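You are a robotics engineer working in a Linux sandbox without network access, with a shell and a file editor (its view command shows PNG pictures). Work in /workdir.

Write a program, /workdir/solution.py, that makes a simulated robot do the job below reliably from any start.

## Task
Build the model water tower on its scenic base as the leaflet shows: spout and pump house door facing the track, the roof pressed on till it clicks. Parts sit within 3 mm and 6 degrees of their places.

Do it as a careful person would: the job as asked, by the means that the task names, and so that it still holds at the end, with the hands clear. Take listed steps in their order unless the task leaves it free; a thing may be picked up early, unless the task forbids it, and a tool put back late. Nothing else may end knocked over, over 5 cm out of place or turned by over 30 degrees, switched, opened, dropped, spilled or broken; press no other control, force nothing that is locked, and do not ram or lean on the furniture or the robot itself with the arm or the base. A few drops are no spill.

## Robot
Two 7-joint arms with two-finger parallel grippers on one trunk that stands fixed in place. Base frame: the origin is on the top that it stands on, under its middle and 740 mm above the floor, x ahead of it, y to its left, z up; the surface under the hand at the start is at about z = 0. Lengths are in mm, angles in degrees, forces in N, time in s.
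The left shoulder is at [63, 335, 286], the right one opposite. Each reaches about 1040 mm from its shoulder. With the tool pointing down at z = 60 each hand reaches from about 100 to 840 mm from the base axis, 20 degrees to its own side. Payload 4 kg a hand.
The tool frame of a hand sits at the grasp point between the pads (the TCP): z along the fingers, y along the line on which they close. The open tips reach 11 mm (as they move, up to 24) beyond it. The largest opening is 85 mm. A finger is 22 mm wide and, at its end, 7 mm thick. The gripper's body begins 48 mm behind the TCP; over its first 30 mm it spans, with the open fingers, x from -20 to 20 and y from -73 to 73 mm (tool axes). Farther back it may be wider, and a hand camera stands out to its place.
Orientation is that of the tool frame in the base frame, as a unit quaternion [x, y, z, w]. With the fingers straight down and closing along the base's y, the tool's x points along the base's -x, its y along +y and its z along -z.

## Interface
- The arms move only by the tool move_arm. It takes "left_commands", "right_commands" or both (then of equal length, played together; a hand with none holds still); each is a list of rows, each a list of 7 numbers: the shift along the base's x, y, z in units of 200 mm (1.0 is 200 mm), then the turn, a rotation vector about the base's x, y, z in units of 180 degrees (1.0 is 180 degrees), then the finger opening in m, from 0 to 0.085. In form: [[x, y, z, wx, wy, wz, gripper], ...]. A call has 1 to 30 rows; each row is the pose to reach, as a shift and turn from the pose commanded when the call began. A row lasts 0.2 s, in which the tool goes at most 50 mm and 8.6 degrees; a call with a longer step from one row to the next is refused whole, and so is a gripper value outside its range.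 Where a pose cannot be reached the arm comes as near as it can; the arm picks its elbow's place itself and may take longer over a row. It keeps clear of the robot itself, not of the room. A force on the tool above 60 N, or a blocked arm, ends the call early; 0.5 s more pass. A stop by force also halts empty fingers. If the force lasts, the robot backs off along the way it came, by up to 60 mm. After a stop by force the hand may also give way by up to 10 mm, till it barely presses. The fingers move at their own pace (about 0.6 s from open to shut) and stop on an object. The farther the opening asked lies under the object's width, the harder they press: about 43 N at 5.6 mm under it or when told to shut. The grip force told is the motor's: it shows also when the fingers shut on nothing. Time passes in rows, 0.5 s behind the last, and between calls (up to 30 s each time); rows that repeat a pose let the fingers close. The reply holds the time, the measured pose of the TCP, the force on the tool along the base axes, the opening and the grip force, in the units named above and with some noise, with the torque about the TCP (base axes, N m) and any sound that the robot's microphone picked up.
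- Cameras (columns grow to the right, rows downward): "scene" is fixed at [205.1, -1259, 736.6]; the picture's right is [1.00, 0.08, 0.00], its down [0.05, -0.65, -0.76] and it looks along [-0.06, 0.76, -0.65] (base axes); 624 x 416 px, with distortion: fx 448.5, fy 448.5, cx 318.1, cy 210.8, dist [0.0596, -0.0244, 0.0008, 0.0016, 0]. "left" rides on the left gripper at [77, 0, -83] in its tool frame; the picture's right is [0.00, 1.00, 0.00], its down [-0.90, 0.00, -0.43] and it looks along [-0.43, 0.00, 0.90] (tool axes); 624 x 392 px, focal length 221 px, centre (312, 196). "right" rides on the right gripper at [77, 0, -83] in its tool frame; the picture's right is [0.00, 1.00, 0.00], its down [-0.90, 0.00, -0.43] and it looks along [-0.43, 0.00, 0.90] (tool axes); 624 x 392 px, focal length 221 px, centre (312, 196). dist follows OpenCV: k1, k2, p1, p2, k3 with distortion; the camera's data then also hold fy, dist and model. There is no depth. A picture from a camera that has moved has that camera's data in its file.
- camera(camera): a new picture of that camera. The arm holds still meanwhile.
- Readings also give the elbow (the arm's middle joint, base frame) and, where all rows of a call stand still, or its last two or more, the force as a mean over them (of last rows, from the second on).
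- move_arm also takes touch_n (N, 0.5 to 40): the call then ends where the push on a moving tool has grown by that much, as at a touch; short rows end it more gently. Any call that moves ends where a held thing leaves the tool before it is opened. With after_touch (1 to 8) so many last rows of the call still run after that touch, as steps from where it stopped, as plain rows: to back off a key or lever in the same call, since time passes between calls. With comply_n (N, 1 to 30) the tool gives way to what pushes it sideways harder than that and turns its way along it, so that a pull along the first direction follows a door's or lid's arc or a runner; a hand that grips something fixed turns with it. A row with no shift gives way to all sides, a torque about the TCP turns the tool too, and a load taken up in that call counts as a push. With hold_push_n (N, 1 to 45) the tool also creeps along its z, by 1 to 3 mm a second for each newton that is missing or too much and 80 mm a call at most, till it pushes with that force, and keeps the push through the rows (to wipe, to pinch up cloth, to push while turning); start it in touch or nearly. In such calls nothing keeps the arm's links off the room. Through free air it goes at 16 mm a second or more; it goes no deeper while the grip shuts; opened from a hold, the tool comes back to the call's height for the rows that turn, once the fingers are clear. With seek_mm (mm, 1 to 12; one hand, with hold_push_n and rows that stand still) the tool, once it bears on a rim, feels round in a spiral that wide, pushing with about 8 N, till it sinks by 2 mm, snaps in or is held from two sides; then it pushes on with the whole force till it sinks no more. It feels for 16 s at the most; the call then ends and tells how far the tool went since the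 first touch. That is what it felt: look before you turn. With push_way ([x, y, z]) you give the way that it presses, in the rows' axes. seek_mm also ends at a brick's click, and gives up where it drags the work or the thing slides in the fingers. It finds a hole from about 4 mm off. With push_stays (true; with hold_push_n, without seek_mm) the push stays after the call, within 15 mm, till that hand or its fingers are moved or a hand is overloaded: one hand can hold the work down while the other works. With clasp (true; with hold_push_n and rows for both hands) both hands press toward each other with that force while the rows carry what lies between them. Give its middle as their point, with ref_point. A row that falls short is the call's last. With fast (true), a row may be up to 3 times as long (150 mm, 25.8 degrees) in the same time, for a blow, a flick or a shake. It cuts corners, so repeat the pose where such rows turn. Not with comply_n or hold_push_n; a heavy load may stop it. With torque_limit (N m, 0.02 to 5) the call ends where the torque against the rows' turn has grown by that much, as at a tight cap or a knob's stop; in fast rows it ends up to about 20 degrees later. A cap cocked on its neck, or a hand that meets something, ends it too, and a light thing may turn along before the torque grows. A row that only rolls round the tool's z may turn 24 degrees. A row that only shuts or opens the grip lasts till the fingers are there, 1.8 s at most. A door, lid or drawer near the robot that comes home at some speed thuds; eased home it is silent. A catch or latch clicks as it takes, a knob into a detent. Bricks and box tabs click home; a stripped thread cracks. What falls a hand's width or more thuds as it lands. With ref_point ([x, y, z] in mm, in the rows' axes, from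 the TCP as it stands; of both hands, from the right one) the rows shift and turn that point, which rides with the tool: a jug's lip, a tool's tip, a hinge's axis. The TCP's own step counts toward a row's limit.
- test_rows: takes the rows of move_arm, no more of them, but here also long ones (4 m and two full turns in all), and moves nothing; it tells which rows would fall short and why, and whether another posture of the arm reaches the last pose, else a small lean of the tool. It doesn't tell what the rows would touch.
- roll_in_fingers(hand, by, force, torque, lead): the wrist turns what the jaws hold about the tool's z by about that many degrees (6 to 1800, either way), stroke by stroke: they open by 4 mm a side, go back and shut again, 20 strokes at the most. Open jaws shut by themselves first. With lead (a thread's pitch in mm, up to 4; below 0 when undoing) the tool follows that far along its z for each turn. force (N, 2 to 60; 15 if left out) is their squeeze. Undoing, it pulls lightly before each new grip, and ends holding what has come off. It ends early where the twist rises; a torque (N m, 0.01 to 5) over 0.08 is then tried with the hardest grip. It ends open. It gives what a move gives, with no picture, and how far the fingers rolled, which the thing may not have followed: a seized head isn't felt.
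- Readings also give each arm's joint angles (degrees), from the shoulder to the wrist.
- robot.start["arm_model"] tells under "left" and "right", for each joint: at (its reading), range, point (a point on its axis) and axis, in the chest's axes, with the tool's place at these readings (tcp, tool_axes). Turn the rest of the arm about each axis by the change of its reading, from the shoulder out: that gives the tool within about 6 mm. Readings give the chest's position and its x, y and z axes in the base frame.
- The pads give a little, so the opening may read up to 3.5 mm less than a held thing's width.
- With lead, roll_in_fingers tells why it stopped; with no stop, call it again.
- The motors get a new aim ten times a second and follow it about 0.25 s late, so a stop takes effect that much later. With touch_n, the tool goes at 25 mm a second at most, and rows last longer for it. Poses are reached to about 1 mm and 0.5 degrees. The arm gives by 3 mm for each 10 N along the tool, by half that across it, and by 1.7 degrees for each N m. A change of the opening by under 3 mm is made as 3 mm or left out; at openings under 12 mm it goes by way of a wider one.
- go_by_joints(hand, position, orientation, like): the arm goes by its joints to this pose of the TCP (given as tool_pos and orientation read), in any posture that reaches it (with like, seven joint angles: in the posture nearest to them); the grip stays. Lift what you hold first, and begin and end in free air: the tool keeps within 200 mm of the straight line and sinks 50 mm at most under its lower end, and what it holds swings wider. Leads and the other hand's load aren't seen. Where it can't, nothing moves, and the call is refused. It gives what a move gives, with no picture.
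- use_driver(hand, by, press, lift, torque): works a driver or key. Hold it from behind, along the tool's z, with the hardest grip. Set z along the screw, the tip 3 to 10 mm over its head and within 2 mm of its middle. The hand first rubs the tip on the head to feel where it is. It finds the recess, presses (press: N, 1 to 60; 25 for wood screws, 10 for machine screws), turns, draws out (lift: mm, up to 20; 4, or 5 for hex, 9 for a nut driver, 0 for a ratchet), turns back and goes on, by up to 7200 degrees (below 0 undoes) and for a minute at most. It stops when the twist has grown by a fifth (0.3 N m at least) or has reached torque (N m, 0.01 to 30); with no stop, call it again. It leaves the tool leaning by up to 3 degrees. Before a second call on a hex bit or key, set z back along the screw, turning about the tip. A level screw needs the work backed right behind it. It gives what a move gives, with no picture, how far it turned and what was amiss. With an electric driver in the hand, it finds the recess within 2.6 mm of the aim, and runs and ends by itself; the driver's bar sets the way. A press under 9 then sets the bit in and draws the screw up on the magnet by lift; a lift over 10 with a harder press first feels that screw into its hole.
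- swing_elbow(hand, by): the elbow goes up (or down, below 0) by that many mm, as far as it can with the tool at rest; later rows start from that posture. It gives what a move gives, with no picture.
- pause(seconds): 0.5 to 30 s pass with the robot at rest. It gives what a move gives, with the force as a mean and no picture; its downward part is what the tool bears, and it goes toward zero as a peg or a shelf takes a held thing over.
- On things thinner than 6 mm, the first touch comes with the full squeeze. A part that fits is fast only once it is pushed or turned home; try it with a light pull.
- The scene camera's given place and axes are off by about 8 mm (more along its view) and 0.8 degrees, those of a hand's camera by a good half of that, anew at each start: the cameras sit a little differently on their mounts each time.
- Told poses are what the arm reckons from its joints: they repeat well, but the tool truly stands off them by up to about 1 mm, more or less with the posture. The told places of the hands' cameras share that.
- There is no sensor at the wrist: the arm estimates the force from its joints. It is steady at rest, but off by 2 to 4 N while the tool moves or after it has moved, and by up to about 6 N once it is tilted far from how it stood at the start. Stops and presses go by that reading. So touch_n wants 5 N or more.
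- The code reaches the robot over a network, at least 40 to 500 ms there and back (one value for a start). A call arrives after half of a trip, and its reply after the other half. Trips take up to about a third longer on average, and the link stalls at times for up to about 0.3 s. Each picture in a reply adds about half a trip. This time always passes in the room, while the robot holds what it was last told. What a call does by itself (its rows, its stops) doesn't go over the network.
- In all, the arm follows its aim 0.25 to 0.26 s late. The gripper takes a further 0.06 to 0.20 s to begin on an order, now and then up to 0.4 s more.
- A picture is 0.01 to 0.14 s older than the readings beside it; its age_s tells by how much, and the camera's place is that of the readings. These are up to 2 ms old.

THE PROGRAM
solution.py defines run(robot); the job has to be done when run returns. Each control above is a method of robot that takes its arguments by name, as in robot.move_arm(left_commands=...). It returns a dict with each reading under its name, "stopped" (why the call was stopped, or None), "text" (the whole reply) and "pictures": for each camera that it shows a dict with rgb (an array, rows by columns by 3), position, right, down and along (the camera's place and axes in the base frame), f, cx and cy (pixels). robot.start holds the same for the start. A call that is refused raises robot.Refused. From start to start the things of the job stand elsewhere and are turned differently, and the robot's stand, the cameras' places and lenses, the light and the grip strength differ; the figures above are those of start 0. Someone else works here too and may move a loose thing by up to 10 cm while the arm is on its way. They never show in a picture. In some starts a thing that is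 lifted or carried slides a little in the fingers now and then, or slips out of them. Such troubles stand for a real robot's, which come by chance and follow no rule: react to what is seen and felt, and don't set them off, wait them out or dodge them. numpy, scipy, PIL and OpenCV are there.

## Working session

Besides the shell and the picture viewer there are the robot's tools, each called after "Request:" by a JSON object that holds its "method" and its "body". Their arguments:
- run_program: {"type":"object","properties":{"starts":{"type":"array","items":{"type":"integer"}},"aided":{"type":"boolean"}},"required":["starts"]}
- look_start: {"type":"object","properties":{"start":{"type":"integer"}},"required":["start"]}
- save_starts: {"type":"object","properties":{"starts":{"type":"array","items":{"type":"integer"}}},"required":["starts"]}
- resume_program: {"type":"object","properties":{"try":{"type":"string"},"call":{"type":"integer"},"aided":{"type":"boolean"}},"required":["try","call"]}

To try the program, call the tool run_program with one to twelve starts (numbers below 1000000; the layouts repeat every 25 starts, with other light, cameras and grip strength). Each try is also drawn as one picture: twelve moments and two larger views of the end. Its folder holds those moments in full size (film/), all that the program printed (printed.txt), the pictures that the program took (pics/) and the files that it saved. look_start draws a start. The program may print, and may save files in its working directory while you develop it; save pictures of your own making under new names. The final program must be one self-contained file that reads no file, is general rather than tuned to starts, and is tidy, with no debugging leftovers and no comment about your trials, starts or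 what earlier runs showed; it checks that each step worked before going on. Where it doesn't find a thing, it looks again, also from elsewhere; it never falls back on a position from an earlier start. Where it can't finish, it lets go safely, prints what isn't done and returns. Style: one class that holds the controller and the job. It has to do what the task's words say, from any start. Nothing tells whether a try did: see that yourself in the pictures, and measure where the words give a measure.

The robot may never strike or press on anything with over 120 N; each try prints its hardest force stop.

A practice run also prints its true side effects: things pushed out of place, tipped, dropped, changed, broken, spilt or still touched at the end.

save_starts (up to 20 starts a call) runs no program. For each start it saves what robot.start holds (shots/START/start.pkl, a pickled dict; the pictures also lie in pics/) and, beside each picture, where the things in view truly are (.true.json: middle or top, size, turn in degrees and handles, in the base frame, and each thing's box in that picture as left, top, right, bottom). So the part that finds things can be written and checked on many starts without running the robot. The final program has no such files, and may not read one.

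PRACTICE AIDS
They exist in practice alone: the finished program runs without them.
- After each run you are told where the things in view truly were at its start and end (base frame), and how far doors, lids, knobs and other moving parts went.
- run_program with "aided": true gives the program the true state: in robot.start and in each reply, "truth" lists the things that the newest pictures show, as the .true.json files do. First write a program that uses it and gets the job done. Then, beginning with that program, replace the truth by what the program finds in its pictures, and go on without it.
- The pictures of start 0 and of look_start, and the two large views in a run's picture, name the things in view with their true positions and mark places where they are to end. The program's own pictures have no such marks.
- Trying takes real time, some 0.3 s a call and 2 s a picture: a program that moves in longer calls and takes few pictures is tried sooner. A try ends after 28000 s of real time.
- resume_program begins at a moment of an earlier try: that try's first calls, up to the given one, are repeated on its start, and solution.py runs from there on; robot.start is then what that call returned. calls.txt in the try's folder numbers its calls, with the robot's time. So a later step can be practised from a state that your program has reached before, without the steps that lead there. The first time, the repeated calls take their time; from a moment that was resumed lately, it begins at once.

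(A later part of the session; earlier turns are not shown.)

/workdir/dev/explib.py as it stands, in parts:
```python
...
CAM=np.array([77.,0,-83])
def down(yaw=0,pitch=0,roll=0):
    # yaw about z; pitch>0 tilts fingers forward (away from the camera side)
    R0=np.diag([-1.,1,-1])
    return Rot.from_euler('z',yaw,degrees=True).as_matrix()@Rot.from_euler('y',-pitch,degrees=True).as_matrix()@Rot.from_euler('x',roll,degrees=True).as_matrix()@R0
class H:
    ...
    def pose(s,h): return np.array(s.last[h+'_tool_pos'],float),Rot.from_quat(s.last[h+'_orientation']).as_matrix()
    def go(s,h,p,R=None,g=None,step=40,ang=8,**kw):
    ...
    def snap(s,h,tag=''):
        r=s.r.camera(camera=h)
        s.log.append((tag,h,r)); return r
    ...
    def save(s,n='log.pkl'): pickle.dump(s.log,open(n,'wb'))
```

View /workdir/tmp/a.png

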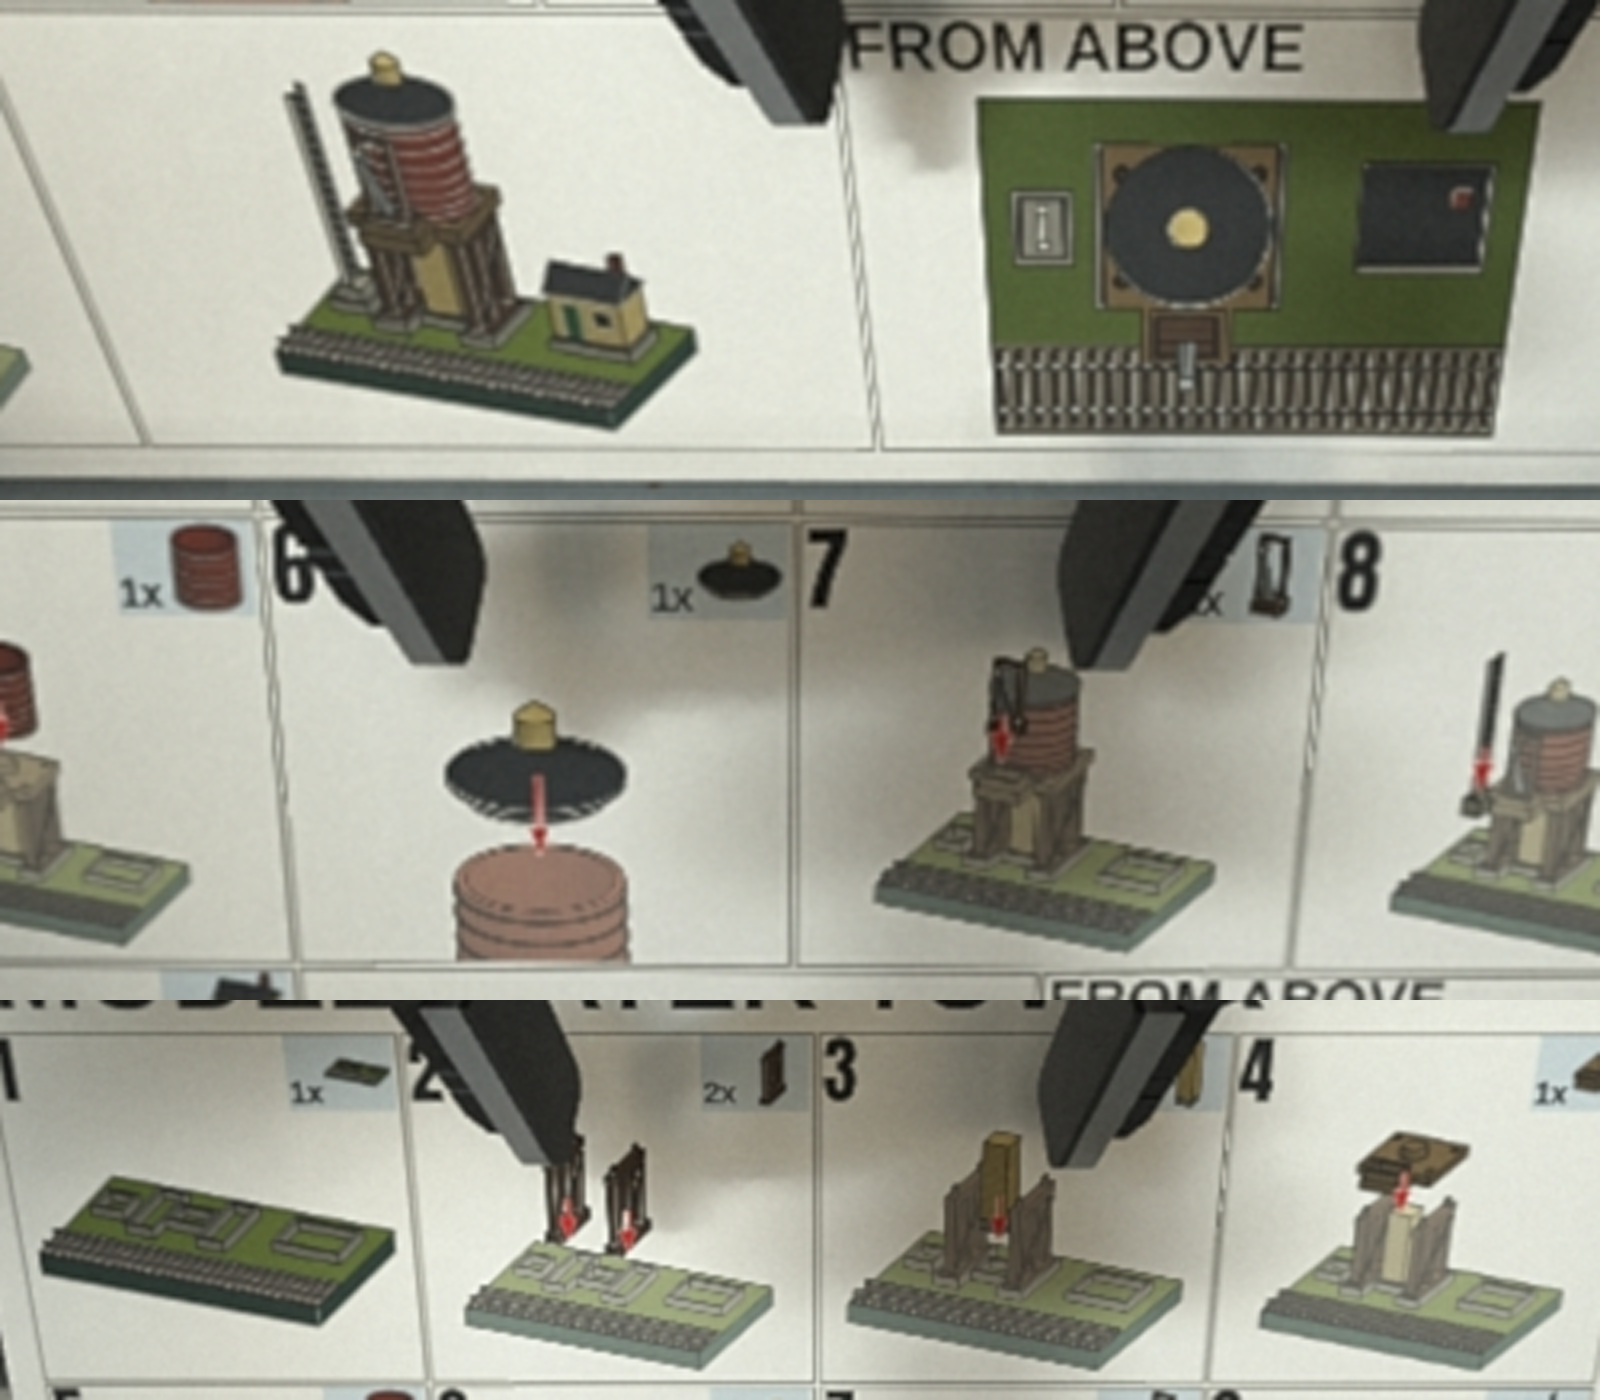

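View /workdir/runs/004_start9/film.png

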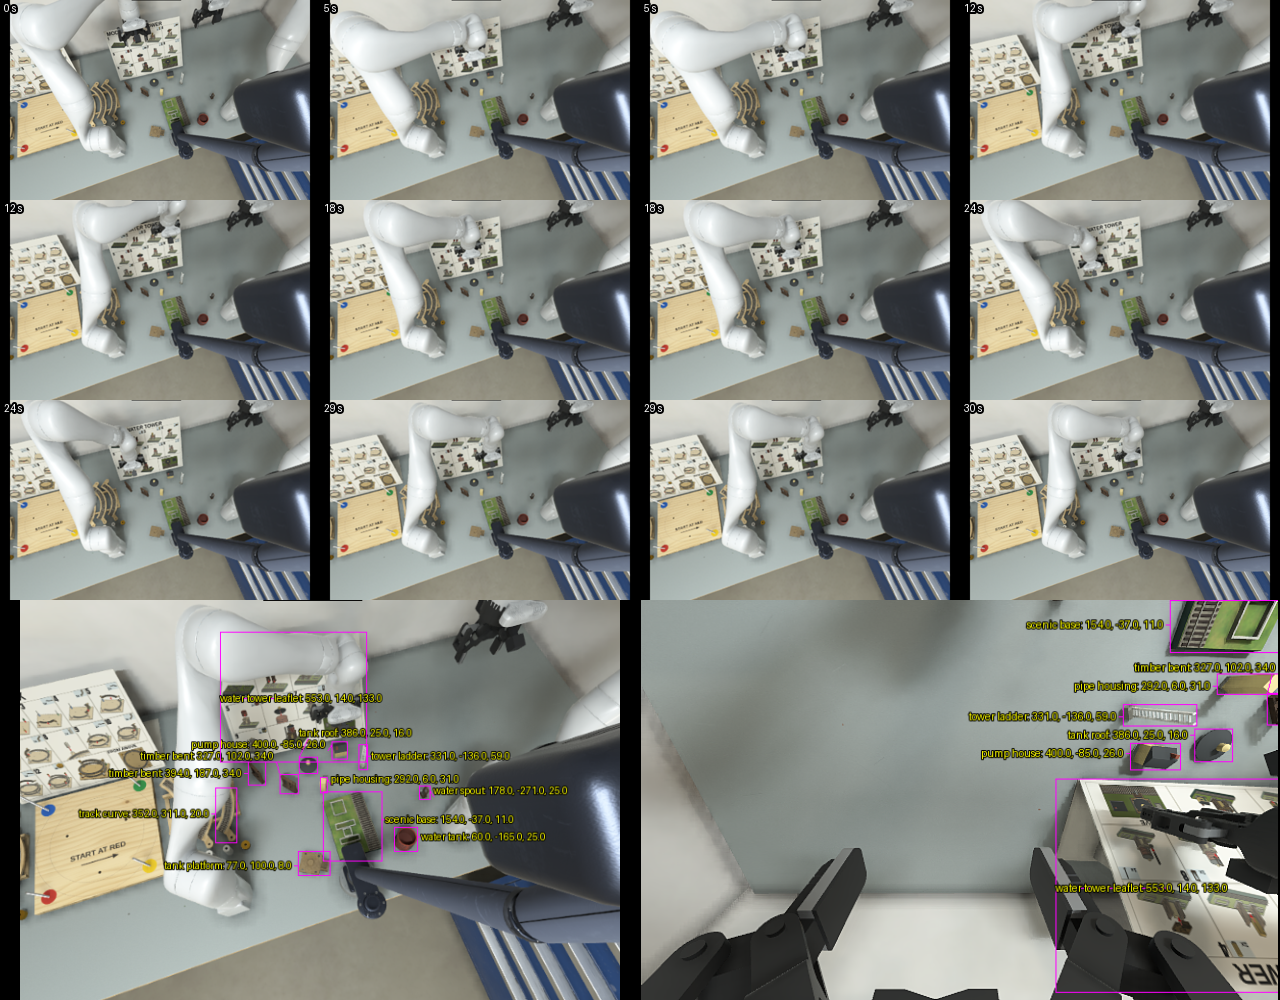

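```bash
cd /workdir; ls runs/004_start9/film; python3 -c "
import pickle
L=pickle.load(open('runs/004_start9/log.pkl','rb'))
r=L[-1][2]
print(r['truth']); print(r['taken']); print({k:v for k,v in r['pictures']['left'].items() if k!='rgb'})
"
```

```text
00_0s.png
01_5s.png
02_5s.png
03_12s.png
04_12s.png
05_18s.png
06_18s.png
07_24s.png
08_24s.png
09_29s.png
10_29s.png
11_30s.png
[{'name': 'scenic base', 'centre': [154.0, -37.0, 11.0], 'size': [184.0, 124.0, 21.0], 'yaw': -2.0, 'tilt': 0, 'foot_top_z': [0.0, 21.0]}, {'name': 'timber bent', 'centre': [327.0, 102.0, 34.0], 'size': [12.0, 52.0, 68.0], 'yaw': -51.0, 'tilt': 0, 'foot_top_z': [0.0, 68.0]}, {'name': 'timber bent', 'centre': [394.0, 187.0, 34.0], 'size': [12.0, 52.0, 68.0], 'yaw': -65.0, 'tilt': 0, 'foot_top_z': [0.0, 68.0]}, {'name': 'pipe housing', 'centre': [292.0, 6.0, 31.0], 'size': [18.0, 18.0, 62.0], 'yaw': 63.0, 'tilt': 0, 'foot_top_z': [0.0, 62.0]}, {'name': 'tower ladder', 'centre': [331.0, -136.0, 59.0], 'size': [14.0, 20.0, 118.0], 'yaw': -65.0, 'tilt': 0, 'foot_top_z': [0.0, 118.0]}, {'name': 'pump house', 'centre': [400.0, -85.0, 26.0], 'size': [42.0, 36.0, 52.0], 'yaw': 84.0, 'tilt': 0, 'foot_top_z': [0.0, 52.0]}, {'name': 'tank platform', 'centre': [77.0, 100.0, 8.0], 'size': [58.0, 80.0, 15.0], 'yaw': -28.0, 'tilt': 0, 'foot_top_z': [0.0, 15.0]}, {'name': 'water tank', 'centre': [60.0, -165.0, 25.0], 'size': [55.0, 55.0, 50.0], 'yaw': -111.0, 'tilt': 0, 'foot_top_z': [0.0, 50.0]}, {'name': 'water spout', 'centre': [178.0, -271.0, 25.0], 'size': [20.0, 28.0, 50.0], 'yaw': -178.0, 'tilt': 0, 'foot_top_z': [0.0, 50.0]}, {'name': 'tank roof', 'centre': [386.0, 25.0, 16.0], 'size': [57.0, 57.0, 32.0], 'yaw': 30.0, 'tilt': 0, 'foot_top_z': [0.0, 32.0]}, {'name': 'water tower leaflet', 'centre': [553.0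, 14.0, 133.0], 'size': [420.0, 193.0, 265.0], 'yaw': -93.0, 'tilt': 0, 'foot_top_z': [0.0, 265.0]}, {'name': 'track curve', 'centre': [352.0, 311.0, 20.0], 'size': [80.0, 283.0, 20.0], 'yaw': -90.0, 'tilt': 1, 'foot_top_z': [8.0, 32.0]}]

{'position': array([371.8, -81.4, 164.3]), 'right': array([5.320e-02, 9.986e-01, 8.000e-04]), 'down': array([ 0.7604, -0.0411,  0.6481]), 'along': array([ 0.6472, -0.0339, -0.7616]), 'f': 221.1, 'cx': 312.0, 'cy': 196.0, 'age_s': 0.043}
```

```bash
cd /workdir; cat > tmp/k.py <<'E'
import pickle, numpy as np
from scipy.spatial.transform import Rotation as Rot
np.set_printoptions(precision=3,suppress=True,linewidth=150)
for i in (0,4,9):
  d=pickle.load(open(f'shots/{i}/start.pkl','rb'))
  for h in('left','right'):
    m=d['arm_model'][h]; P=np.array(m['point'])+d['chest position']; A=np.array(m['axis']); tcp=np.array(m['tcp'])+d['chest position']; T=np.array(m['tool_axes']).T
    for j in range(7):
        R=Rot.from_rotvec(-A[j]/np.linalg.norm(A[j])*np.radians(m['at'][j])).as_matrix()
        c=P[j].copy()
        P[j:]=(P[j:]-c)@R.T+c; A[j:]=A[j:]@R.T; tcp=R@(tcp-c)+c; T=R@T
    print(i,h); print(np.hstack([P,A])); print(tcp,T.ravel())
E
python3 tmp/k.py
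```

```text
0 left
[[  59.9    330.     157.6      0.       0.      -1.   ]
 [  59.909  335.438  285.9     -0.       1.       0.   ]
 [  59.842  341.797  496.285   -0.      -0.       1.   ]
 [  59.844  335.402  706.609   -0.       1.       0.   ]
 [  59.795  329.025  915.107   -0.      -0.       1.   ]
 [  59.801  328.86  1021.003    0.       1.       0.   ]
 [  59.769  328.637 1188.403   -0.       0.       1.   ]]
[  59.813  328.611 1330.503] [-1. -0. -0.  0. -1.  0. -0.  0.  1.]
0 right
[[  59.9   -330.     157.6      0.       0.       1.   ]
 [  59.902 -335.415  285.9      0.       1.      -0.   ]
 [  59.877 -341.747  496.338    0.       0.      -1.   ]
 [  59.818 -335.357  706.717   -0.       1.      -0.   ]
 [  59.795 -328.954  915.204    0.      -0.      -1.   ]
 [  59.797 -328.808 1021.077   -0.       1.       0.   ]
 [  59.719 -328.633 1188.577    0.       0.      -1.   ]]
[  59.691 -328.686 1330.577] [-1. -0. -0.  0. -1. -0. -0. -0.  1.]
4 left
[[  60.1    330.     157.5      0.       0.      -1.   ]
 [  60.091  335.371  285.8      0.       1.       0.   ]
 [  60.119  341.778  496.215    0.       0.       1.   ]
 [  60.066  335.402  706.553   -0.       1.       0.   ]
 [  60.066  329.003  914.974   -0.       0.       1.   ]
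 [  59.974  328.835 1020.964   -0.       1.       0.   ]
 [  59.97   328.672 1188.464    0.       0.       1.   ]]
[  60.002  328.687 1330.464] [-1.  0.  0. -0. -1.  0.  0.  0.  1.]
4 right
[[  60.1   -330.     157.5      0.       0.       1.   ]
 [  60.094 -335.36   285.8     -0.       1.       0.   ]
 [  60.017 -341.749  496.236    0.       0.      -1.   ]
 [  60.063 -335.334  706.611   -0.       1.       0.   ]
 [  60.03  -328.968  915.082    0.      -0.      -1.   ]
 [  60.088 -328.867 1020.99    -0.       1.      -0.   ]
 [  60.078 -328.615 1188.39     0.       0.      -1.   ]]
[  60.092 -328.55  1330.49 ] [-1.  0. -0. -0. -1. -0.  0. -0.  1.]
9 left
[[  60.1    330.     157.4      0.       0.      -1.   ]
 [  60.15   335.336  285.7      0.       1.       0.   ]
 [  60.091  341.719  496.138   -0.      -0.       1.   ]
 [  60.031  335.316  706.498    0.       1.      -0.   ]
 [  60.044  329.018  914.969    0.      -0.       1.   ]
 [  60.051  328.831 1020.91     0.       1.      -0.   ]
 [  60.086  328.659 1188.31    -0.       0.       1.   ]]
[  60.031  328.688 1330.41 ] [-1. -0. -0.  0. -1.  0. -0.  0.  1.]
9 right
[[  60.1   -330.     157.4      0.       0.       1.   ]
 [  60.071 -335.381  285.7      0.       1.       0.   ]
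 [  60.054 -341.782  496.064    0.      -0.      -1.   ]
 [  60.086 -335.419  706.49     0.       1.      -0.   ]
 [  60.02  -329.021  914.941    0.      -0.      -1.   ]
 [  60.011 -328.83  1020.821    0.       1.       0.   ]
 [  59.958 -328.608 1188.321    0.      -0.      -1.   ]]
[  59.94  -328.559 1330.322] [-1. -0. -0.  0. -1.  0. -0.  0.  1.]
```

```bash
cd /workdir; cat > dev/e2.py <<'E'
def run(robot):
    s=H(robot); h='right'
    def tr(h,p,R):
        p0,R0=s.pose(h); d=np.array(p,float)-p0; w=Rot.from_matrix(R@R0.T).as_rotvec(degrees=True)
        t=time.time()
        r=robot.test_rows(**{h+'_commands':[[*(d/200),*(w/180),.085]]})
        print('TEST',h,p,{k:v for k,v in r.items()},round(time.time()-t,2))
    s.go(h,[300,-560,260],down(-40))
    for p in ([232,-561,60],[220,-407,60],[250,-330,60],[280,-330,60],[300,-330,60],[100,-100,30],[60,-85,20],[215,404,60],[-42,366,30]):
        tr(h,p,down(-40))
    tr(h,[220,-407,60],down(-25,-25))
    tr(h,[220,-407,60],down(155,25))
    tr(h,[220,-407,60],down(65,0,25))
    tr(h,[220,-407,60],down(65,0,-25))
    s.go('left',[400,150,350])
    # the left camera looks at the right gripper
    s.go(h,[350,-250,250],down(0))
    s.go('left',[350,10,300],down(-90,60)); s.snap('left','grip'); s.snap('scene')
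    for yaw in (45,90,135,180,-45,-90):
        if yaw==-45: s.go(h,[350,-250,250],down(60))
        s.go(h,[350,-250,250],down(yaw)); s.snap('left','grip')
    for g in (.06,.04,.02,0):
        s.go(h,[350,-250,250],down(-90),g); s.snap('left','grip'); s.snap('right','fing')
    s.save()
E
cat dev/explib.py dev/e2.py > solution.py
```

```text
(no output)
```

Request:
{"method": "run_program", "body": {"starts": [0], "aided": true}}

```text
start 0: the program ran to its end; ended at 45 s after 44 calls; force stops 0; side effects: none; picture: runs/005_start0/film.png
truly, at the start (base frame, mm): scenic base middle [232.0, -561.0, 11.0], turned 8.0 degrees; timber bent middle [319.0, -352.0, 34.0], turned -87.0 degrees; timber bent middle [236.0, -294.0, 34.0], turned -84.0 degrees; pipe housing middle [276.0, -438.0, 31.0], turned -177.0 degrees; tower ladder middle [94.0, -635.0, 59.0], turned -79.0 degrees; pump house middle [461.0, -754.0, 26.0], turned -167.0 degrees; tank platform middle [188.0, -379.0, 8.0], turned -64.0 degrees; water tank middle [309.0, -691.0, 25.0], turned 172.0 degrees; water spout middle [81.0, -595.0, 25.0], turned -167.0 degrees; tank roof middle [216.0, -814.0, 16.0], turned 55.0 degrees; helix leaflet middle [619.0, 165.0, 133.0], turned -90.0 degrees; track curve middle [352.0, -61.0, 20.0], turned -90.0 degrees; track curve middle [352.0, -125.0, 20.0], turned -90.0 degrees; track curve middle [352.0, -189.0, 20.0], turned -90.0 degrees; white spacer middle [187.0, -35.0, 19.0], turned -90.0 degrees; white spacer middle [187.0, -83.0, 19.0], turned -90.0 degrees
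truly, at the end (base frame, mm): scenic base middle [232.0, -561.0, 11.0], turned 8.0 degrees; timber bent middle [319.0, -352.0, 34.0], turned -87.0 degrees; timber bent middle [236.0, -294.0, 34.0], turned -84.0 degrees; pipe housing middle [276.0, -438.0, 31.0], turned -177.0 degrees; tower ladder middle [94.0, -635.0, 59.0], turned -79.0 degrees; pump house middle [461.0, -754.0, 26.0], turned -167.0 degrees; tank platform middle [188.0, -379.0, 8.0], turned -64.0 degrees; water tank middle [309.0, -691.0, 25.0], turned 172.0 degrees; water spout middle [81.0, -595.0, 25.0], turned -167.0 degrees; tank roof middle [216.0, -814.0, 16.0], turned 55.0 degrees; track curve middle [352.0, -189.0, 20.0], turned -90.0 degrees; track curve middle [352.0, -125.0, 20.0], turned -90.0 degrees; thumb nut middle [189.0, -228.0, 7.0], turned 90.0 degrees; white spacer middle [187.0, -179.0, 19.0], turned -90.0 degrees; track curve middle [352.0, -61.0, 20.0], turned -90.0 degrees; white spacer middle [187.0, -131.0, 19.0], turned -90.0 degrees
0.0, 283.0, 20.0], 'yaw': -90.0, 'tilt': 1, 'foot_top_z': [8.0, 32.0]}, {'name': 'track curve', 'centre': [352.0, -189.0, 20.0], 'size': [80.0, 283.0, 20.0], 'yaw': -90.0, 'tilt': 1, 'foot_top_z': [8.0, 32.0]}, {'name': 'thumb nut', 'centre': [189.0, -228.0, 7.0], 'size': [26.0, 26.0, 14.0], 'yaw': 90.0, 'tilt': 0, 'foot_top_z': [0.0, 14.0]}], 'pictures': {}} 0.37
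go left [400 150 350] err [-0.8  0.3  0.6] 0.16 F [-1.1, 0.3, -0.5] gap 85.1 0.1 J [15.9, 10.5, -14.5, 87.2, 2.6, 82.5, 149.5] None t 7.5 [] 1.2
go right [ 350 -250  250] err [-0.9  0.   0.7] 0.47 F [-0.8, -1.6, -0.2] gap 85.1 0.1 J [89.2, 27.2, 102.9, 116.1, -27.7, 72.9, -155.9] None t 12.9 [] 2.9
go left [350  10 300] err [ 0.  -0.5 -1. ] 0.23 F [1.0, -0.2, 0.9] gap 85.1 0.0 J [-29.9, 86.8, -124.5, 126.2, 78.6, 56.1, 166.0] None t 19.6 [] 4.0
go right [ 350 -250  250] err [ 0.6  0.2 -0.3] 0.51 F [-0.2, -1.5, -1.3] gap 85.1 0.1 J [91.8, 14.4, 92.6, 116.1, -15.9, 65.6, -127.0] None t 22.1 [] 1.7
go right [ 350 -250  250] err [ 0.3 -0.5 -0.3] 0.3 F [0.8, -1.1, -0.8] gap 85.1 0.1 J [87.2, 5.8, 79.5, 116.3, -6.7, 62.8, -94.8] None t 25.0 [] 1.9
go right [ 350 -250  250] err [0.4 0.6 0.6] 0.29 F [-0.6, -0.7, -0.8] gap 85.1 0.0 J [80.7, 3.8, 70.3, 116.2, -4.0, 62.4, -53.7] None t 27.1 [] 2.0
go right [ 350 -250  250] err [-0.6  0.2  0.1] 0.28 F [0.0, -0.5, 0.9] gap 85.1 0.0 J [74.8, 3.1, 63.4, 116.3, -3.1, 62.3, -9.8] None t 29.2 [] 1.4
go right [ 350 -250  250] err [ 0.3 -0.3  0.2] 0.25 F [-0.5, 0.6, -0.5] gap 85.1 0.0 J [92.2, 10.7, 89.6, 116.3, -12.2, 64.2, -117.4] None t 33.3 [] 2.2
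go right [ 350 -250  250] err [-0.1 -0.1 -0.5] 0.31 F [0.6, 0.1, -1.1] gap 85.1 0.0 J [75.5, 54.1, 120.7, 116.2, -44.3, 96.4, -171.5] None t 36.8 [] 2.8
go right [ 350 -250  250] err [-0.6 -0.6 -0.2] 22.18 F [-0.9, -0.2, 0.6] gap 85.1 0.0 J [62.3, 71.0, 135.5, 116.2, -48.5, 117.5, -175.3] None t 38.5 [] 1.0
go right [ 350 -250  250] err [-1.5 -1.6 -0.2] 21.76 F [0.9, 1.0, -0.1] gap 60.1 0.1 J [62.2, 71.0, 135.6, 116.4, -48.3, 117.4, -175.4] None t 40.1 [] 0.9
go right [ 350 -250  250] err [-1.4 -2.2 -1.1] 21.76 F [-0.4, -0.2, 0.1] gap 40.0 0.2 J [62.1, 71.0, 135.5, 116.5, -48.4, 117.3, -175.3] None t 42.0 [] 0.8
go right [ 350 -250  250] err [-1.3 -3.2 -1.1] 21.19 F [-0.3, 0.5, -0.1] gap 20.0 0.1 J [61.9, 71.0, 135.6, 116.5, -48.3, 117.4, -175.6] None t 43.4 [] 0.6
go right [ 350 -250  250] err [-2.4 -3.5 -1. ] 20.68 F [0.3, -0.9, -0.6] gap 0.0 32.5 J [61.9, 71.1, 135.8, 116.7, -48.2, 117.4, -175.8] None t 44.8 [] 0.5
```

```bash
cd /workdir; grep -a TEST runs/005_start0/printed.txt | sed "s/'truth'.*//" | cut -c1-600; head -1 runs/005_start0/printed.txt; python3 -c "
import cv2,glob,numpy as np
fs=sorted(glob.glob('runs/005_start0/pics/*left.png'))
ims=[cv2.imread(f) for f in fs[1:7]]+[cv2.imread(f) for f in sorted(glob.glob('runs/005_start0/pics/*right.png'))[2:5]]
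cv2.imwrite('tmp/a.png',np.vstack([np.hstack(ims[r*3:r*3+3]) for r in range(3)]))
"
```

```text
TEST right [232, -561, 60] {'stopped': None, 'text': 'every row is in reach', 'every row is in reach': '', 
TEST right [220, -407, 60] {'stopped': None, 'text': 'right hand would fall short: row 1 (row 1: joint 4, 7 at its end (1 is at the shoulder); short by 56.0 mm and 0.0 degrees; no clear posture reaches the last pose from here; it does with the tool turned by [-1.0, 15.0, 0.0] degrees about the base axes)', 'right hand would fall short': 'row 1 (row 1: joint 4, 7 at its end (1 is at the shoulder); short by 56.0 mm and 0.0 degrees; no clear posture reaches the last pose from here; it does with the tool turned by [-1.0, 15.0, 0.0] degrees about the base axes)', 
TEST right [250, -330, 60] {'stopped': None, 'text': 'right hand would fall short: row 1 (row 1: joint 4, 7 at its end (1 is at the shoulder); short by 77.0 mm and 0.0 degrees; no clear posture reaches the last pose from here; it does with the tool turned by [-12.0, 10.0, 0.0] degrees about the base axes)', 'right hand would fall short': 'row 1 (row 1: joint 4, 7 at its end (1 is at the shoulder); short by 77.0 mm and 0.0 degrees; no clear posture reaches the last pose from here; it does with the tool turned by [-12.0, 10.0, 0.0] degrees about the base axes)', 
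TEST right [280, -330, 60] {'stopped': None, 'text': 'right hand would fall short: row 1 (row 1: joint 4, 7 at its end (1 is at the shoulder); short by 33.0 mm and 0.0 degrees; another posture of the arm reaches the last pose)', 'right hand would fall short': 'row 1 (row 1: joint 4, 7 at its end (1 is at the shoulder); short by 33.0 mm and 0.0 degrees; another posture of the arm reaches the last pose)', 
TEST right [300, -330, 60] {'stopped': None, 'text': 'every row is in reach', 'every row is in reach': '', 
TEST right [100, -100, 30] {'stopped': None, 'text': "right hand would fall short: row 1 (row 1: the arm would meet the robot's body; short by 327.0 mm and 0.0 degrees; another posture of the arm reaches the last pose)", 'right hand would fall short': "row 1 (row 1: the arm would meet the robot's body; short by 327.0 mm and 0.0 degrees; another posture of the arm reaches the last pose)", 
TEST right [60, -85, 20] {'stopped': None, 'text': "right hand would fall short: row 1 (row 1: the arm would meet the robot's body; short by 391.0 mm and 0.0 degrees; no clear posture reaches the last pose from here; it does with the tool turned by [-1.0, 15.0, 0.0] degrees about the base axes)", 'right hand would fall short': "row 1 (row 1: the arm would meet the robot's body; short by 391.0 mm and 0.0 degrees; no clear posture reaches the last pose from here; it does with the tool turned by [-1.0, 15.0, 0.0] degrees about the base axes)", 
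TEST right [215, 404, 60] {'stopped': None, 'text': 'right hand would fall short: row 1 (row 1: joint 6, 7 at its end (1 is at the shoulder); short by 521.0 mm and 0.0 degrees; no clear posture reaches the last pose from here; it does with the tool turned by [30.0, 3.0, 0.0] degrees about the base axes)', 'right hand would fall short': 'row 1 (row 1: joint 6, 7 at its end (1 is at the shoulder); short by 521.0 mm and 0.0 degrees; no clear posture reaches the last pose from here; it does with the tool turned by [30.0, 3.0, 0.0] degrees about the base axes)', 
TEST right [-42, 366, 30] {'stopped': None, 'text': "right hand would fall short: row 1 (row 1: the arm would meet the robot's body; short by 797.0 mm and 0.0 degrees; another posture of the arm reaches the last pose)", 'right hand would fall short': "row 1 (row 1: the arm would meet the robot's body; short by 797.0 mm and 0.0 degrees; another posture of the arm reaches the last pose)", 
TEST right [220, -407, 60] {'stopped': None, 'text': 'every row is in reach', 'every row is in reach': '', 
TEST right [220, -407, 60] {'stopped': None, 'text': 'right hand would fall short: row 1 (row 1: joint 6, 7 at its end (1 is at the shoulder); short by 125.0 mm and 78.0 degrees; another posture of the arm reaches the last pose)', 'right hand would fall short': 'row 1 (row 1: joint 6, 7 at its end (1 is at the shoulder); short by 125.0 mm and 78.0 degrees; another posture of the arm reaches the last pose)', 
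TEST right [220, -407, 60] {'stopped': None, 'text': 'every row is in reach', 'every row is in reach': '', 
TEST right [220, -407, 60] {'stopped': None, 'text': 'right hand would fall short: row 1 (row 1: joint 4 at its end (1 is at the shoulder); short by 124.0 mm and 50.0 degrees; no clear posture reaches the last pose from here)', 'right hand would fall short': 'row 1 (row 1: joint 4 at its end (1 is at the shoulder); short by 124.0 mm and 50.0 degrees; no clear posture reaches the last pose from here)', 
go right [ 300 -560  260] err [-0.5 -0.8 -0.9] 0.37 F [0.3, -1.2, -0.3] gap 85.1 0.0 J [-45.0, 6.4, -0.8, 109.1, 0.0, 64.2, -175.9] None t 3.4 [] 2.2
```

View /workdir/tmp/a.png

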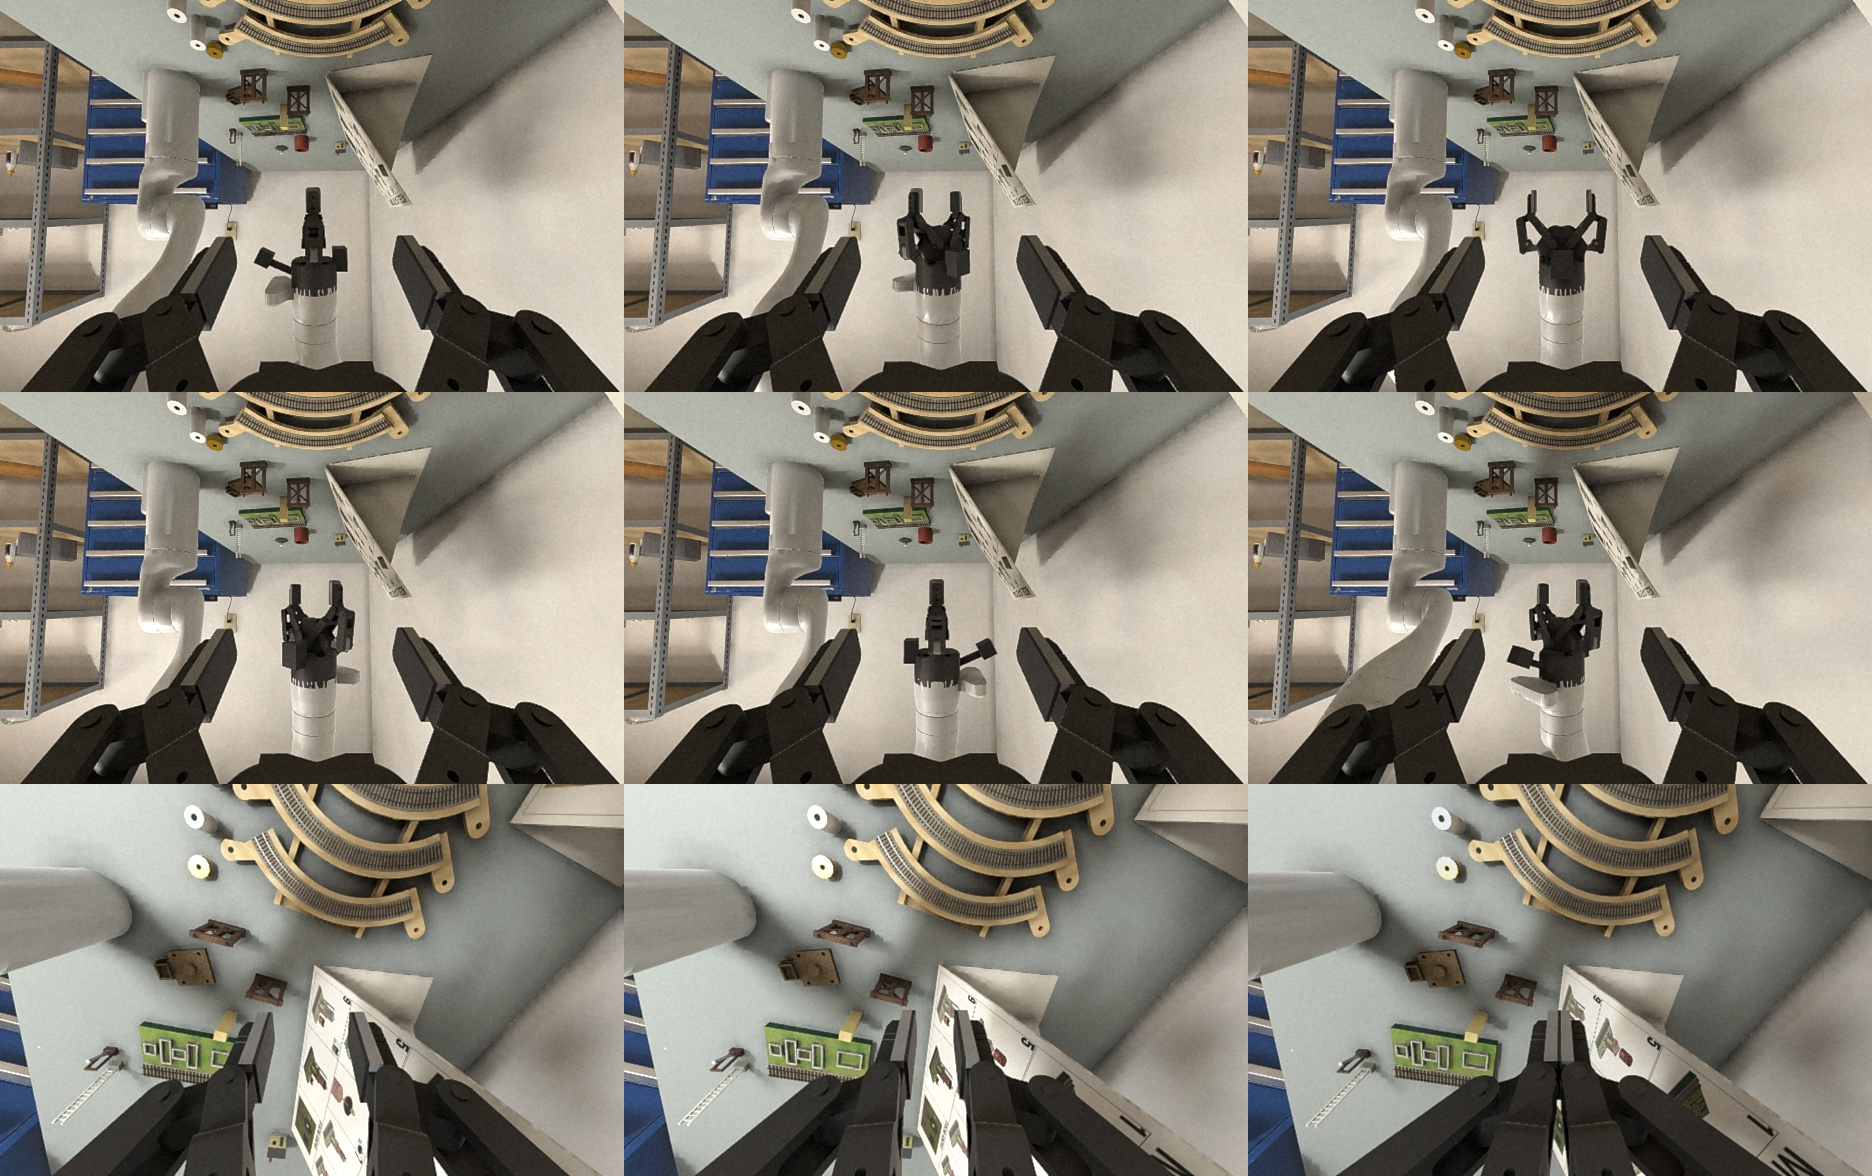

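```bash
cd /workdir; cat > tmp/g.py <<'E'
import pickle,cv2,numpy as np
from scipy.spatial.transform import Rotation as Rot
L=pickle.load(open('runs/005_start0/log.pkl','rb'))
G=[r for t,h,r in L if t=='grip']
outs=[]
for k,yaw,axis in((0,0,0),(2,90,1),(4,180,0)):
    p=G[k]['pictures']['left']
    R=Rot.from_euler('z',yaw,degrees=True).as_matrix()@np.diag([-1.,1,-1])
    u,v=np.meshgrid(np.arange(-130,130,.4),np.arange(-260,40,.4))
    X=np.array([350,-250,250.])+u[...,None]*R[:,axis]+v[...,None]*R[:,2]-p['position']
    z=X@p['along']; mx=(X@p['right'])/z*p['f']+p['cx']-.5; my=(X@p['down'])/z*p['f']+p['cy']-.5
    im=cv2.remap(p['rgb'][:,:,::-1],mx.astype('f4'),my.astype('f4'),cv2.INTER_CUBIC)
    im=(255*(im/255.)**.6).astype('u1')
    for a in range(-120,130,20): cv2.line(im,(int((a+130)/.4),0),(int((a+130)/.4),999),(0,200,0),1); cv2.putText(im,str(a),(int((a+130)/.4),12),0,.4,(0,0,255))
    for a in range(-240,40,20): cv2.line(im,(0,int((a+260)/.4)),(999,int((a+260)/.4)),(0,200,0),1); cv2.putText(im,str(a),(0,int((a+260)/.4)),0,.4,(0,0,255))
    outs.append(im)
cv2.imwrite('tmp/a.png',np.hstack(outs))
E
python3 tmp/g.py
```

```text
(no output)
```

View /workdir/tmp/a.png

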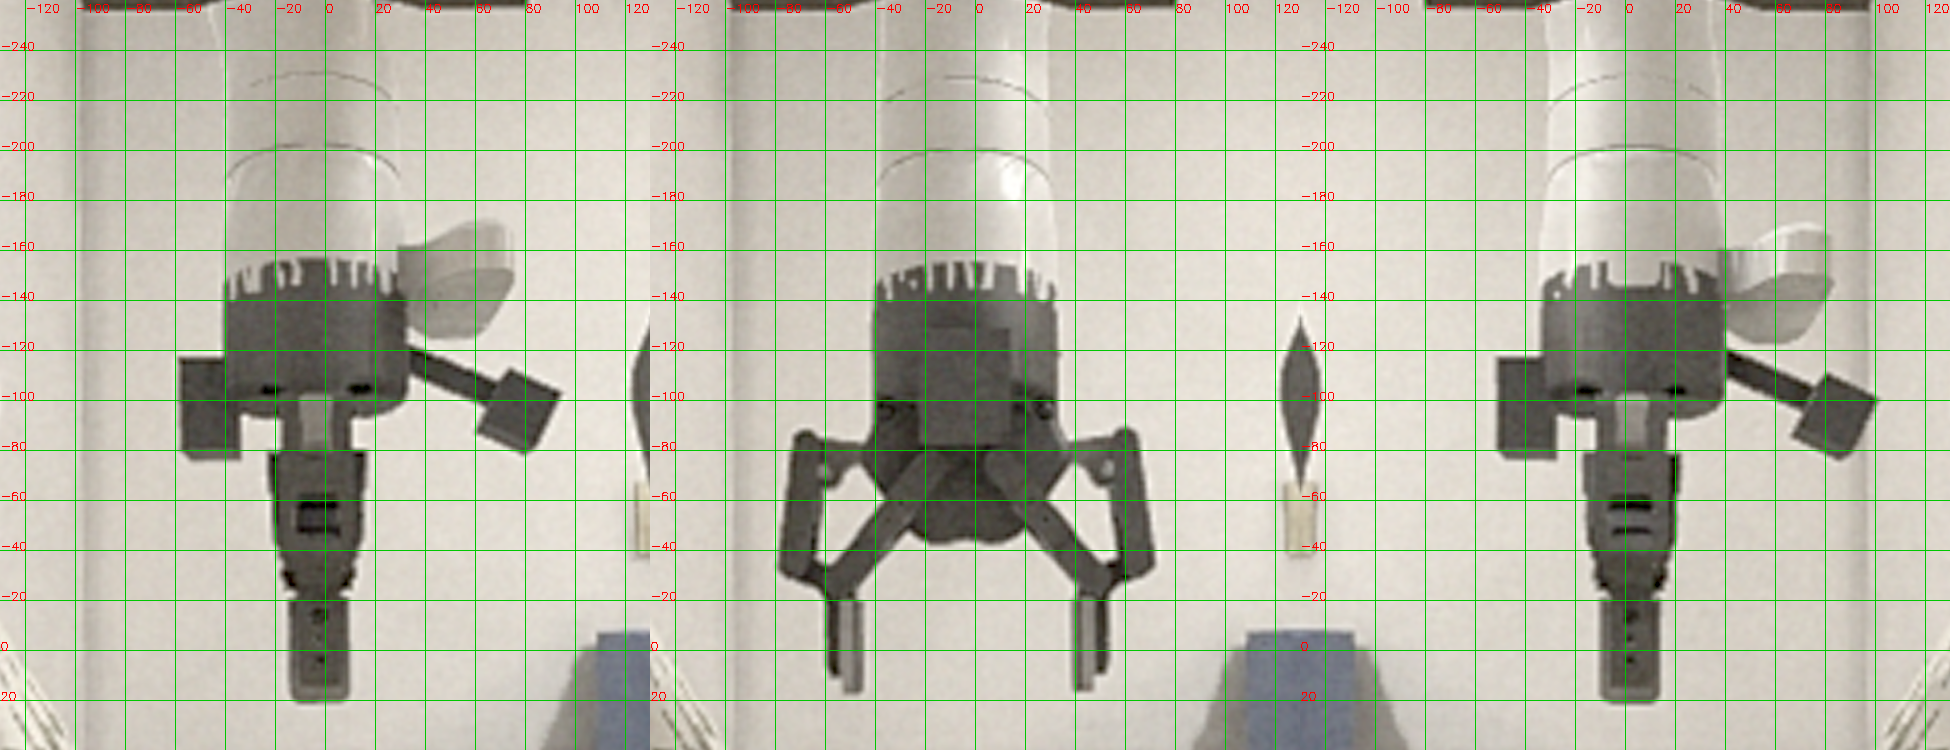

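```bash
cd /workdir; cat > dev/kin0.py <<'E'
SIDE={'left':1,'right':-1}
PTS=np.array([[60,330,157.5],[60,335.4,285.8],[60,341.8,496.2],[60,335.4,706.6],[60,329,915],[60,328.85,1021],[60,328.65,1188.4],[60,328.65,1330.5]])
AX=np.array([[0,0,-1],[0,1,0],[0,0,1],[0,1,0],[0,0,1],[0,1,0],[0,0,1.]])
LO=np.array([-175,-126,-175,2,-175,-117,-175.]);HI=np.array([175,126,175,145,175,117,175.])
def rx(a): c,s=np.cos(np.radians(a)),np.sin(np.radians(a)); return np.array([[1,0,0],[0,c,-s],[0,s,c]])
def ry(a): c,s=np.cos(np.radians(a)),np.sin(np.radians(a)); return np.array([[c,0,s],[0,1,0],[-s,0,c]])
def rz(a): c,s=np.cos(np.radians(a)),np.sin(np.radians(a)); return np.array([[c,-s,0],[s,c,0],[0,0,1]])
MIR=np.diag([1.,-1,1])
def fk(h,q):
    R=np.eye(3); p=PTS[0].copy(); ps=[p]
    for j in range(7):
        R=R@(ry(q[j]) if j%2 else rz(q[j]*AX[j,2])); p=p+R@(PTS[j+1]-PTS[j]); ps.append(p)
    R=R@np.diag([-1.,-1,1]); ps=np.array(ps)
    if h=='right': return ps@MIR, MIR@R@MIR
    return ps,R
def ik(h,p,R):
    p=np.array(p,float)
    if h=='right': p=MIR@p; R=MIR@R@MIR
    W=p-309.5*R[:,2]-[60,330,285.8]
    r=np.hypot(W[0],W[1]); d=np.hypot(r,W[2]); a,b=420.8,314.4
    c=(d*d-a*a-b*b)/(2*a*b)
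    if abs(c)>1: return None
    q4=np.degrees(np.arccos(c)); az=np.degrees(np.arctan2(W[1],W[0]))
    q2=np.degrees(np.arctan2(r,W[2])-np.arctan2(b*np.sin(np.radians(q4)),a+b*c))
    M=(rz(az)@ry(q2+q4)).T@R@np.diag([-1.,-1,1])
    q5=np.degrees(np.arctan2(M[1,2],M[0,2])); q6=np.degrees(np.arccos(np.clip(M[2,2],-1,1))); q7=np.degrees(np.arctan2(M[2,1],-M[2,0]))
    return np.array([-az,q2,0,q4,q5,q6,q7])
def okq(q,m=3): return q is not None and (q>LO+m).all() and (q<HI-m).all()
def boxpts(lo,hi,step=9):
    g=[np.linspace(a,b,int(np.ceil((b-a)/step))+1) for a,b in zip(lo,hi)]
    P=np.stack(np.meshgrid(*g,indexing='ij'),-1).reshape(-1,3)
    return P[((P==lo)|(P==hi)).any(1)]
def tipz(g): return 11+np.sqrt(57.15**2-(g/2-4.9)**2)-43.04
def handpts(g):
    t=tipz(g); P=[]
    for b in ([(-11,g/2,t-37),(11,g/2+14,t)],[(-16,g/2-4,t-56),(16,g/2+33,t-37)],[(-20,0,-95),(20,73,t-56)]):
        Q=boxpts(*map(np.array,b)); P+=[Q,Q*[1,-1,1]]
    for b in ([(35,-18,-120),(99,18,-80)],[(-56,-18,-122),(-30,18,-80)],[(-38,-38,-300),(38,38,-97)],[(35,-46,-172),(82,46,-133)]):
        P.append(boxpts(*map(np.array,b),step=18))
    return np.vstack(P)
def clearance(P,things):
    best=P[:,2].min()
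    for t in things:
        L=(P-t['centre'])@rz(t['yaw'])
        if 'leaflet' in t['name']:
            d=np.maximum(np.maximum(np.abs(L[:,0])-210,np.abs(L[:,2])-133),np.maximum(L[:,1]-97,(-(L[:,1]+96.5)*.89+(L[:,2]+133)*.455)))
        else: d=np.linalg.norm(np.maximum(np.abs(L)-np.array(t['size'])/2,0),axis=1)
        best=min(best,d.min())
    for y in(330,-330): best=min(best,(np.hypot(P[:,0]-60,P[:,1]-y)-75).min())
    best=min(best,(np.hypot(P[:,0],P[:,1])-100).min())
    return best
def jgo(s,h,p,R,g=None):
    q0=ik(h,*s.pose(h)); q1=ik(h,p,R); p0,R0=s.pose(h)
    if g is not None: s.g[h]=g
    n=int(max(1,np.ceil(np.abs(q1-q0).max()/4)))
    path=[fk(h,q0+(q1-q0)*k/n) for k in range(n+1)]
    path=[(a[-1]+(p0-path[0][0][-1])*(1-k/n)+(p-path[-1][0][-1])*k/n,b) for k,(a,b) in enumerate(path)]
    path[-1]=(np.array(p,float),R)
    keep=[];last=path[0]
    def near(a,b): return np.linalg.norm(a[0]-b[0])<47 and Rot.from_matrix(a[1]@b[1].T).magnitude()<np.radians(8.1)
    for k in range(1,n+1):
        if k==n or not near(last,path[k+1]): keep.append(path[k]); last=path[k]
    while keep:
        p0,R0=s.pose(h); part,keep=keep[:19],keep[19:]
        rows=[[*((a-p0)/200),*(Rot.from_matrix(b@R0.T).as_rotvec(degrees=True)/180),s.g[h]] for a,b in part]
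        try: s.last=s.r.move_arm(**{h+'_commands':rows})
        except s.r.Refused as e:
            for a,b in part: s.go(h,a,b)
    q,Q=s.pose(h)
    print('jgo',np.round(p),'err',np.round(q-p,1),'J',s.last[h+'_joint angles'],'plan',np.round(q1),s.last['stopped'],s.last['time'])
E
cat > dev/e3.py <<'E'
def orbit(s,h,things,names,views,safe=200):
    HP=handpts(85)
    for t in things:
        if t['name'] not in names: continue
        c=np.array(t['centre'],float); cand=[]
        for az,el,dist in views[t['name']] if isinstance(views,dict) else views:
            a=np.radians(az+t['yaw']); e=np.radians(el)
            best=None
            for extra in (0,15,30,50,75):
                cam=c+(dist+extra)*np.array([np.cos(a)*np.cos(e),np.sin(a)*np.cos(e),np.sin(e)])
                for dy in (0,25,-25):
                    for off in (0,15,28):
                        R=down(np.degrees(a)+180+dy,90-el-25.5+off); p=cam-R@CAM
                        q=ik(h,p,R); qu=ik(h,[p[0],p[1],max(p[2],safe)],R)
                        if okq(q,6) and okq(qu,6) and clearance(HP@R.T+p,things)>10: best=(q[6],p,R,(az,el,dist+extra)); break
                    if best: break
                if best: break
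            if best: cand.append(best)
        for _,p,R,tag in sorted(cand,key=lambda b:b[0]):
            p0,R0=s.pose(h)
            if p0[2]<safe: s.go(h,[p0[0],p0[1],safe])
            jgo(s,h,np.array([p[0],p[1],max(p[2],safe)]),R)
            s.go(h,p,R); s.last=s.r.pause(seconds=.5); s.snap(h,(t['name'],*tag)); s.log[-1][2]['pose']=s.pose(h)
def run(robot):
    s=H(robot); things=robot.start['truth']
    things=things+[dict(name='leaflet',centre=[545,-520,133],yaw=-90,size=[420,193,265])]
    s.go('left',[400,150,350])
    V=[(a,55,85) for a in range(0,360,45)]+[(a,25,100) for a in range(0,360,90)]+[(0,88,95),(180,88,95)]
    VB=[(a,55,150) for a in range(0,360,45)]+[(a,30,150) for a in range(0,360,90)]+[(a,85,120) for a in range(0,360,90)]
    orbit(s,'right',things,['scenic base'],VB)
    orbit(s,'right',things,['tank roof','water tank','water spout','tower ladder'],V)
    s.save()
E
cat dev/explib.py dev/kin0.py dev/e3.py > solution.py; python3 - <<'E'
exec(open('/workdir/solution.py').read())
d=pickle.load(open('/workdir/shots/0/start.pkl','rb'))
for h in SIDE:
    ps,R=fk(h,d[h+'_joint angles']); print(ps[-1],R.round(3).ravel(),ik(h,ps[-1],R),d[h+'_joint angles'])
E
```

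```text
[542.47522676 -28.40564664 287.71402237] [-1.     0.    -0.001  0.     1.    -0.     0.001 -0.    -1.   ] [ 3.65865191e+01  4.29485467e+01  0.00000000e+00  4.64313365e+01
 -3.92483093e-02  9.06312493e+01  1.43416762e+02] [32.1, 43.6, -11.7, 46.1, 8.0, 90.9, 139.5]
[  64.09948709 -801.10537643  271.38674873] [-1. -0. -0. -0.  1. -0.  0. -0. -1.] [-8.94826136e+01  2.37912583e+01  0.00000000e+00  8.28341912e+01
  2.99007865e-02  7.33535634e+01 -9.05248573e+01] [-85.8, 23.7, 5.8, 83.0, -2.4, 73.4, -88.2]
```

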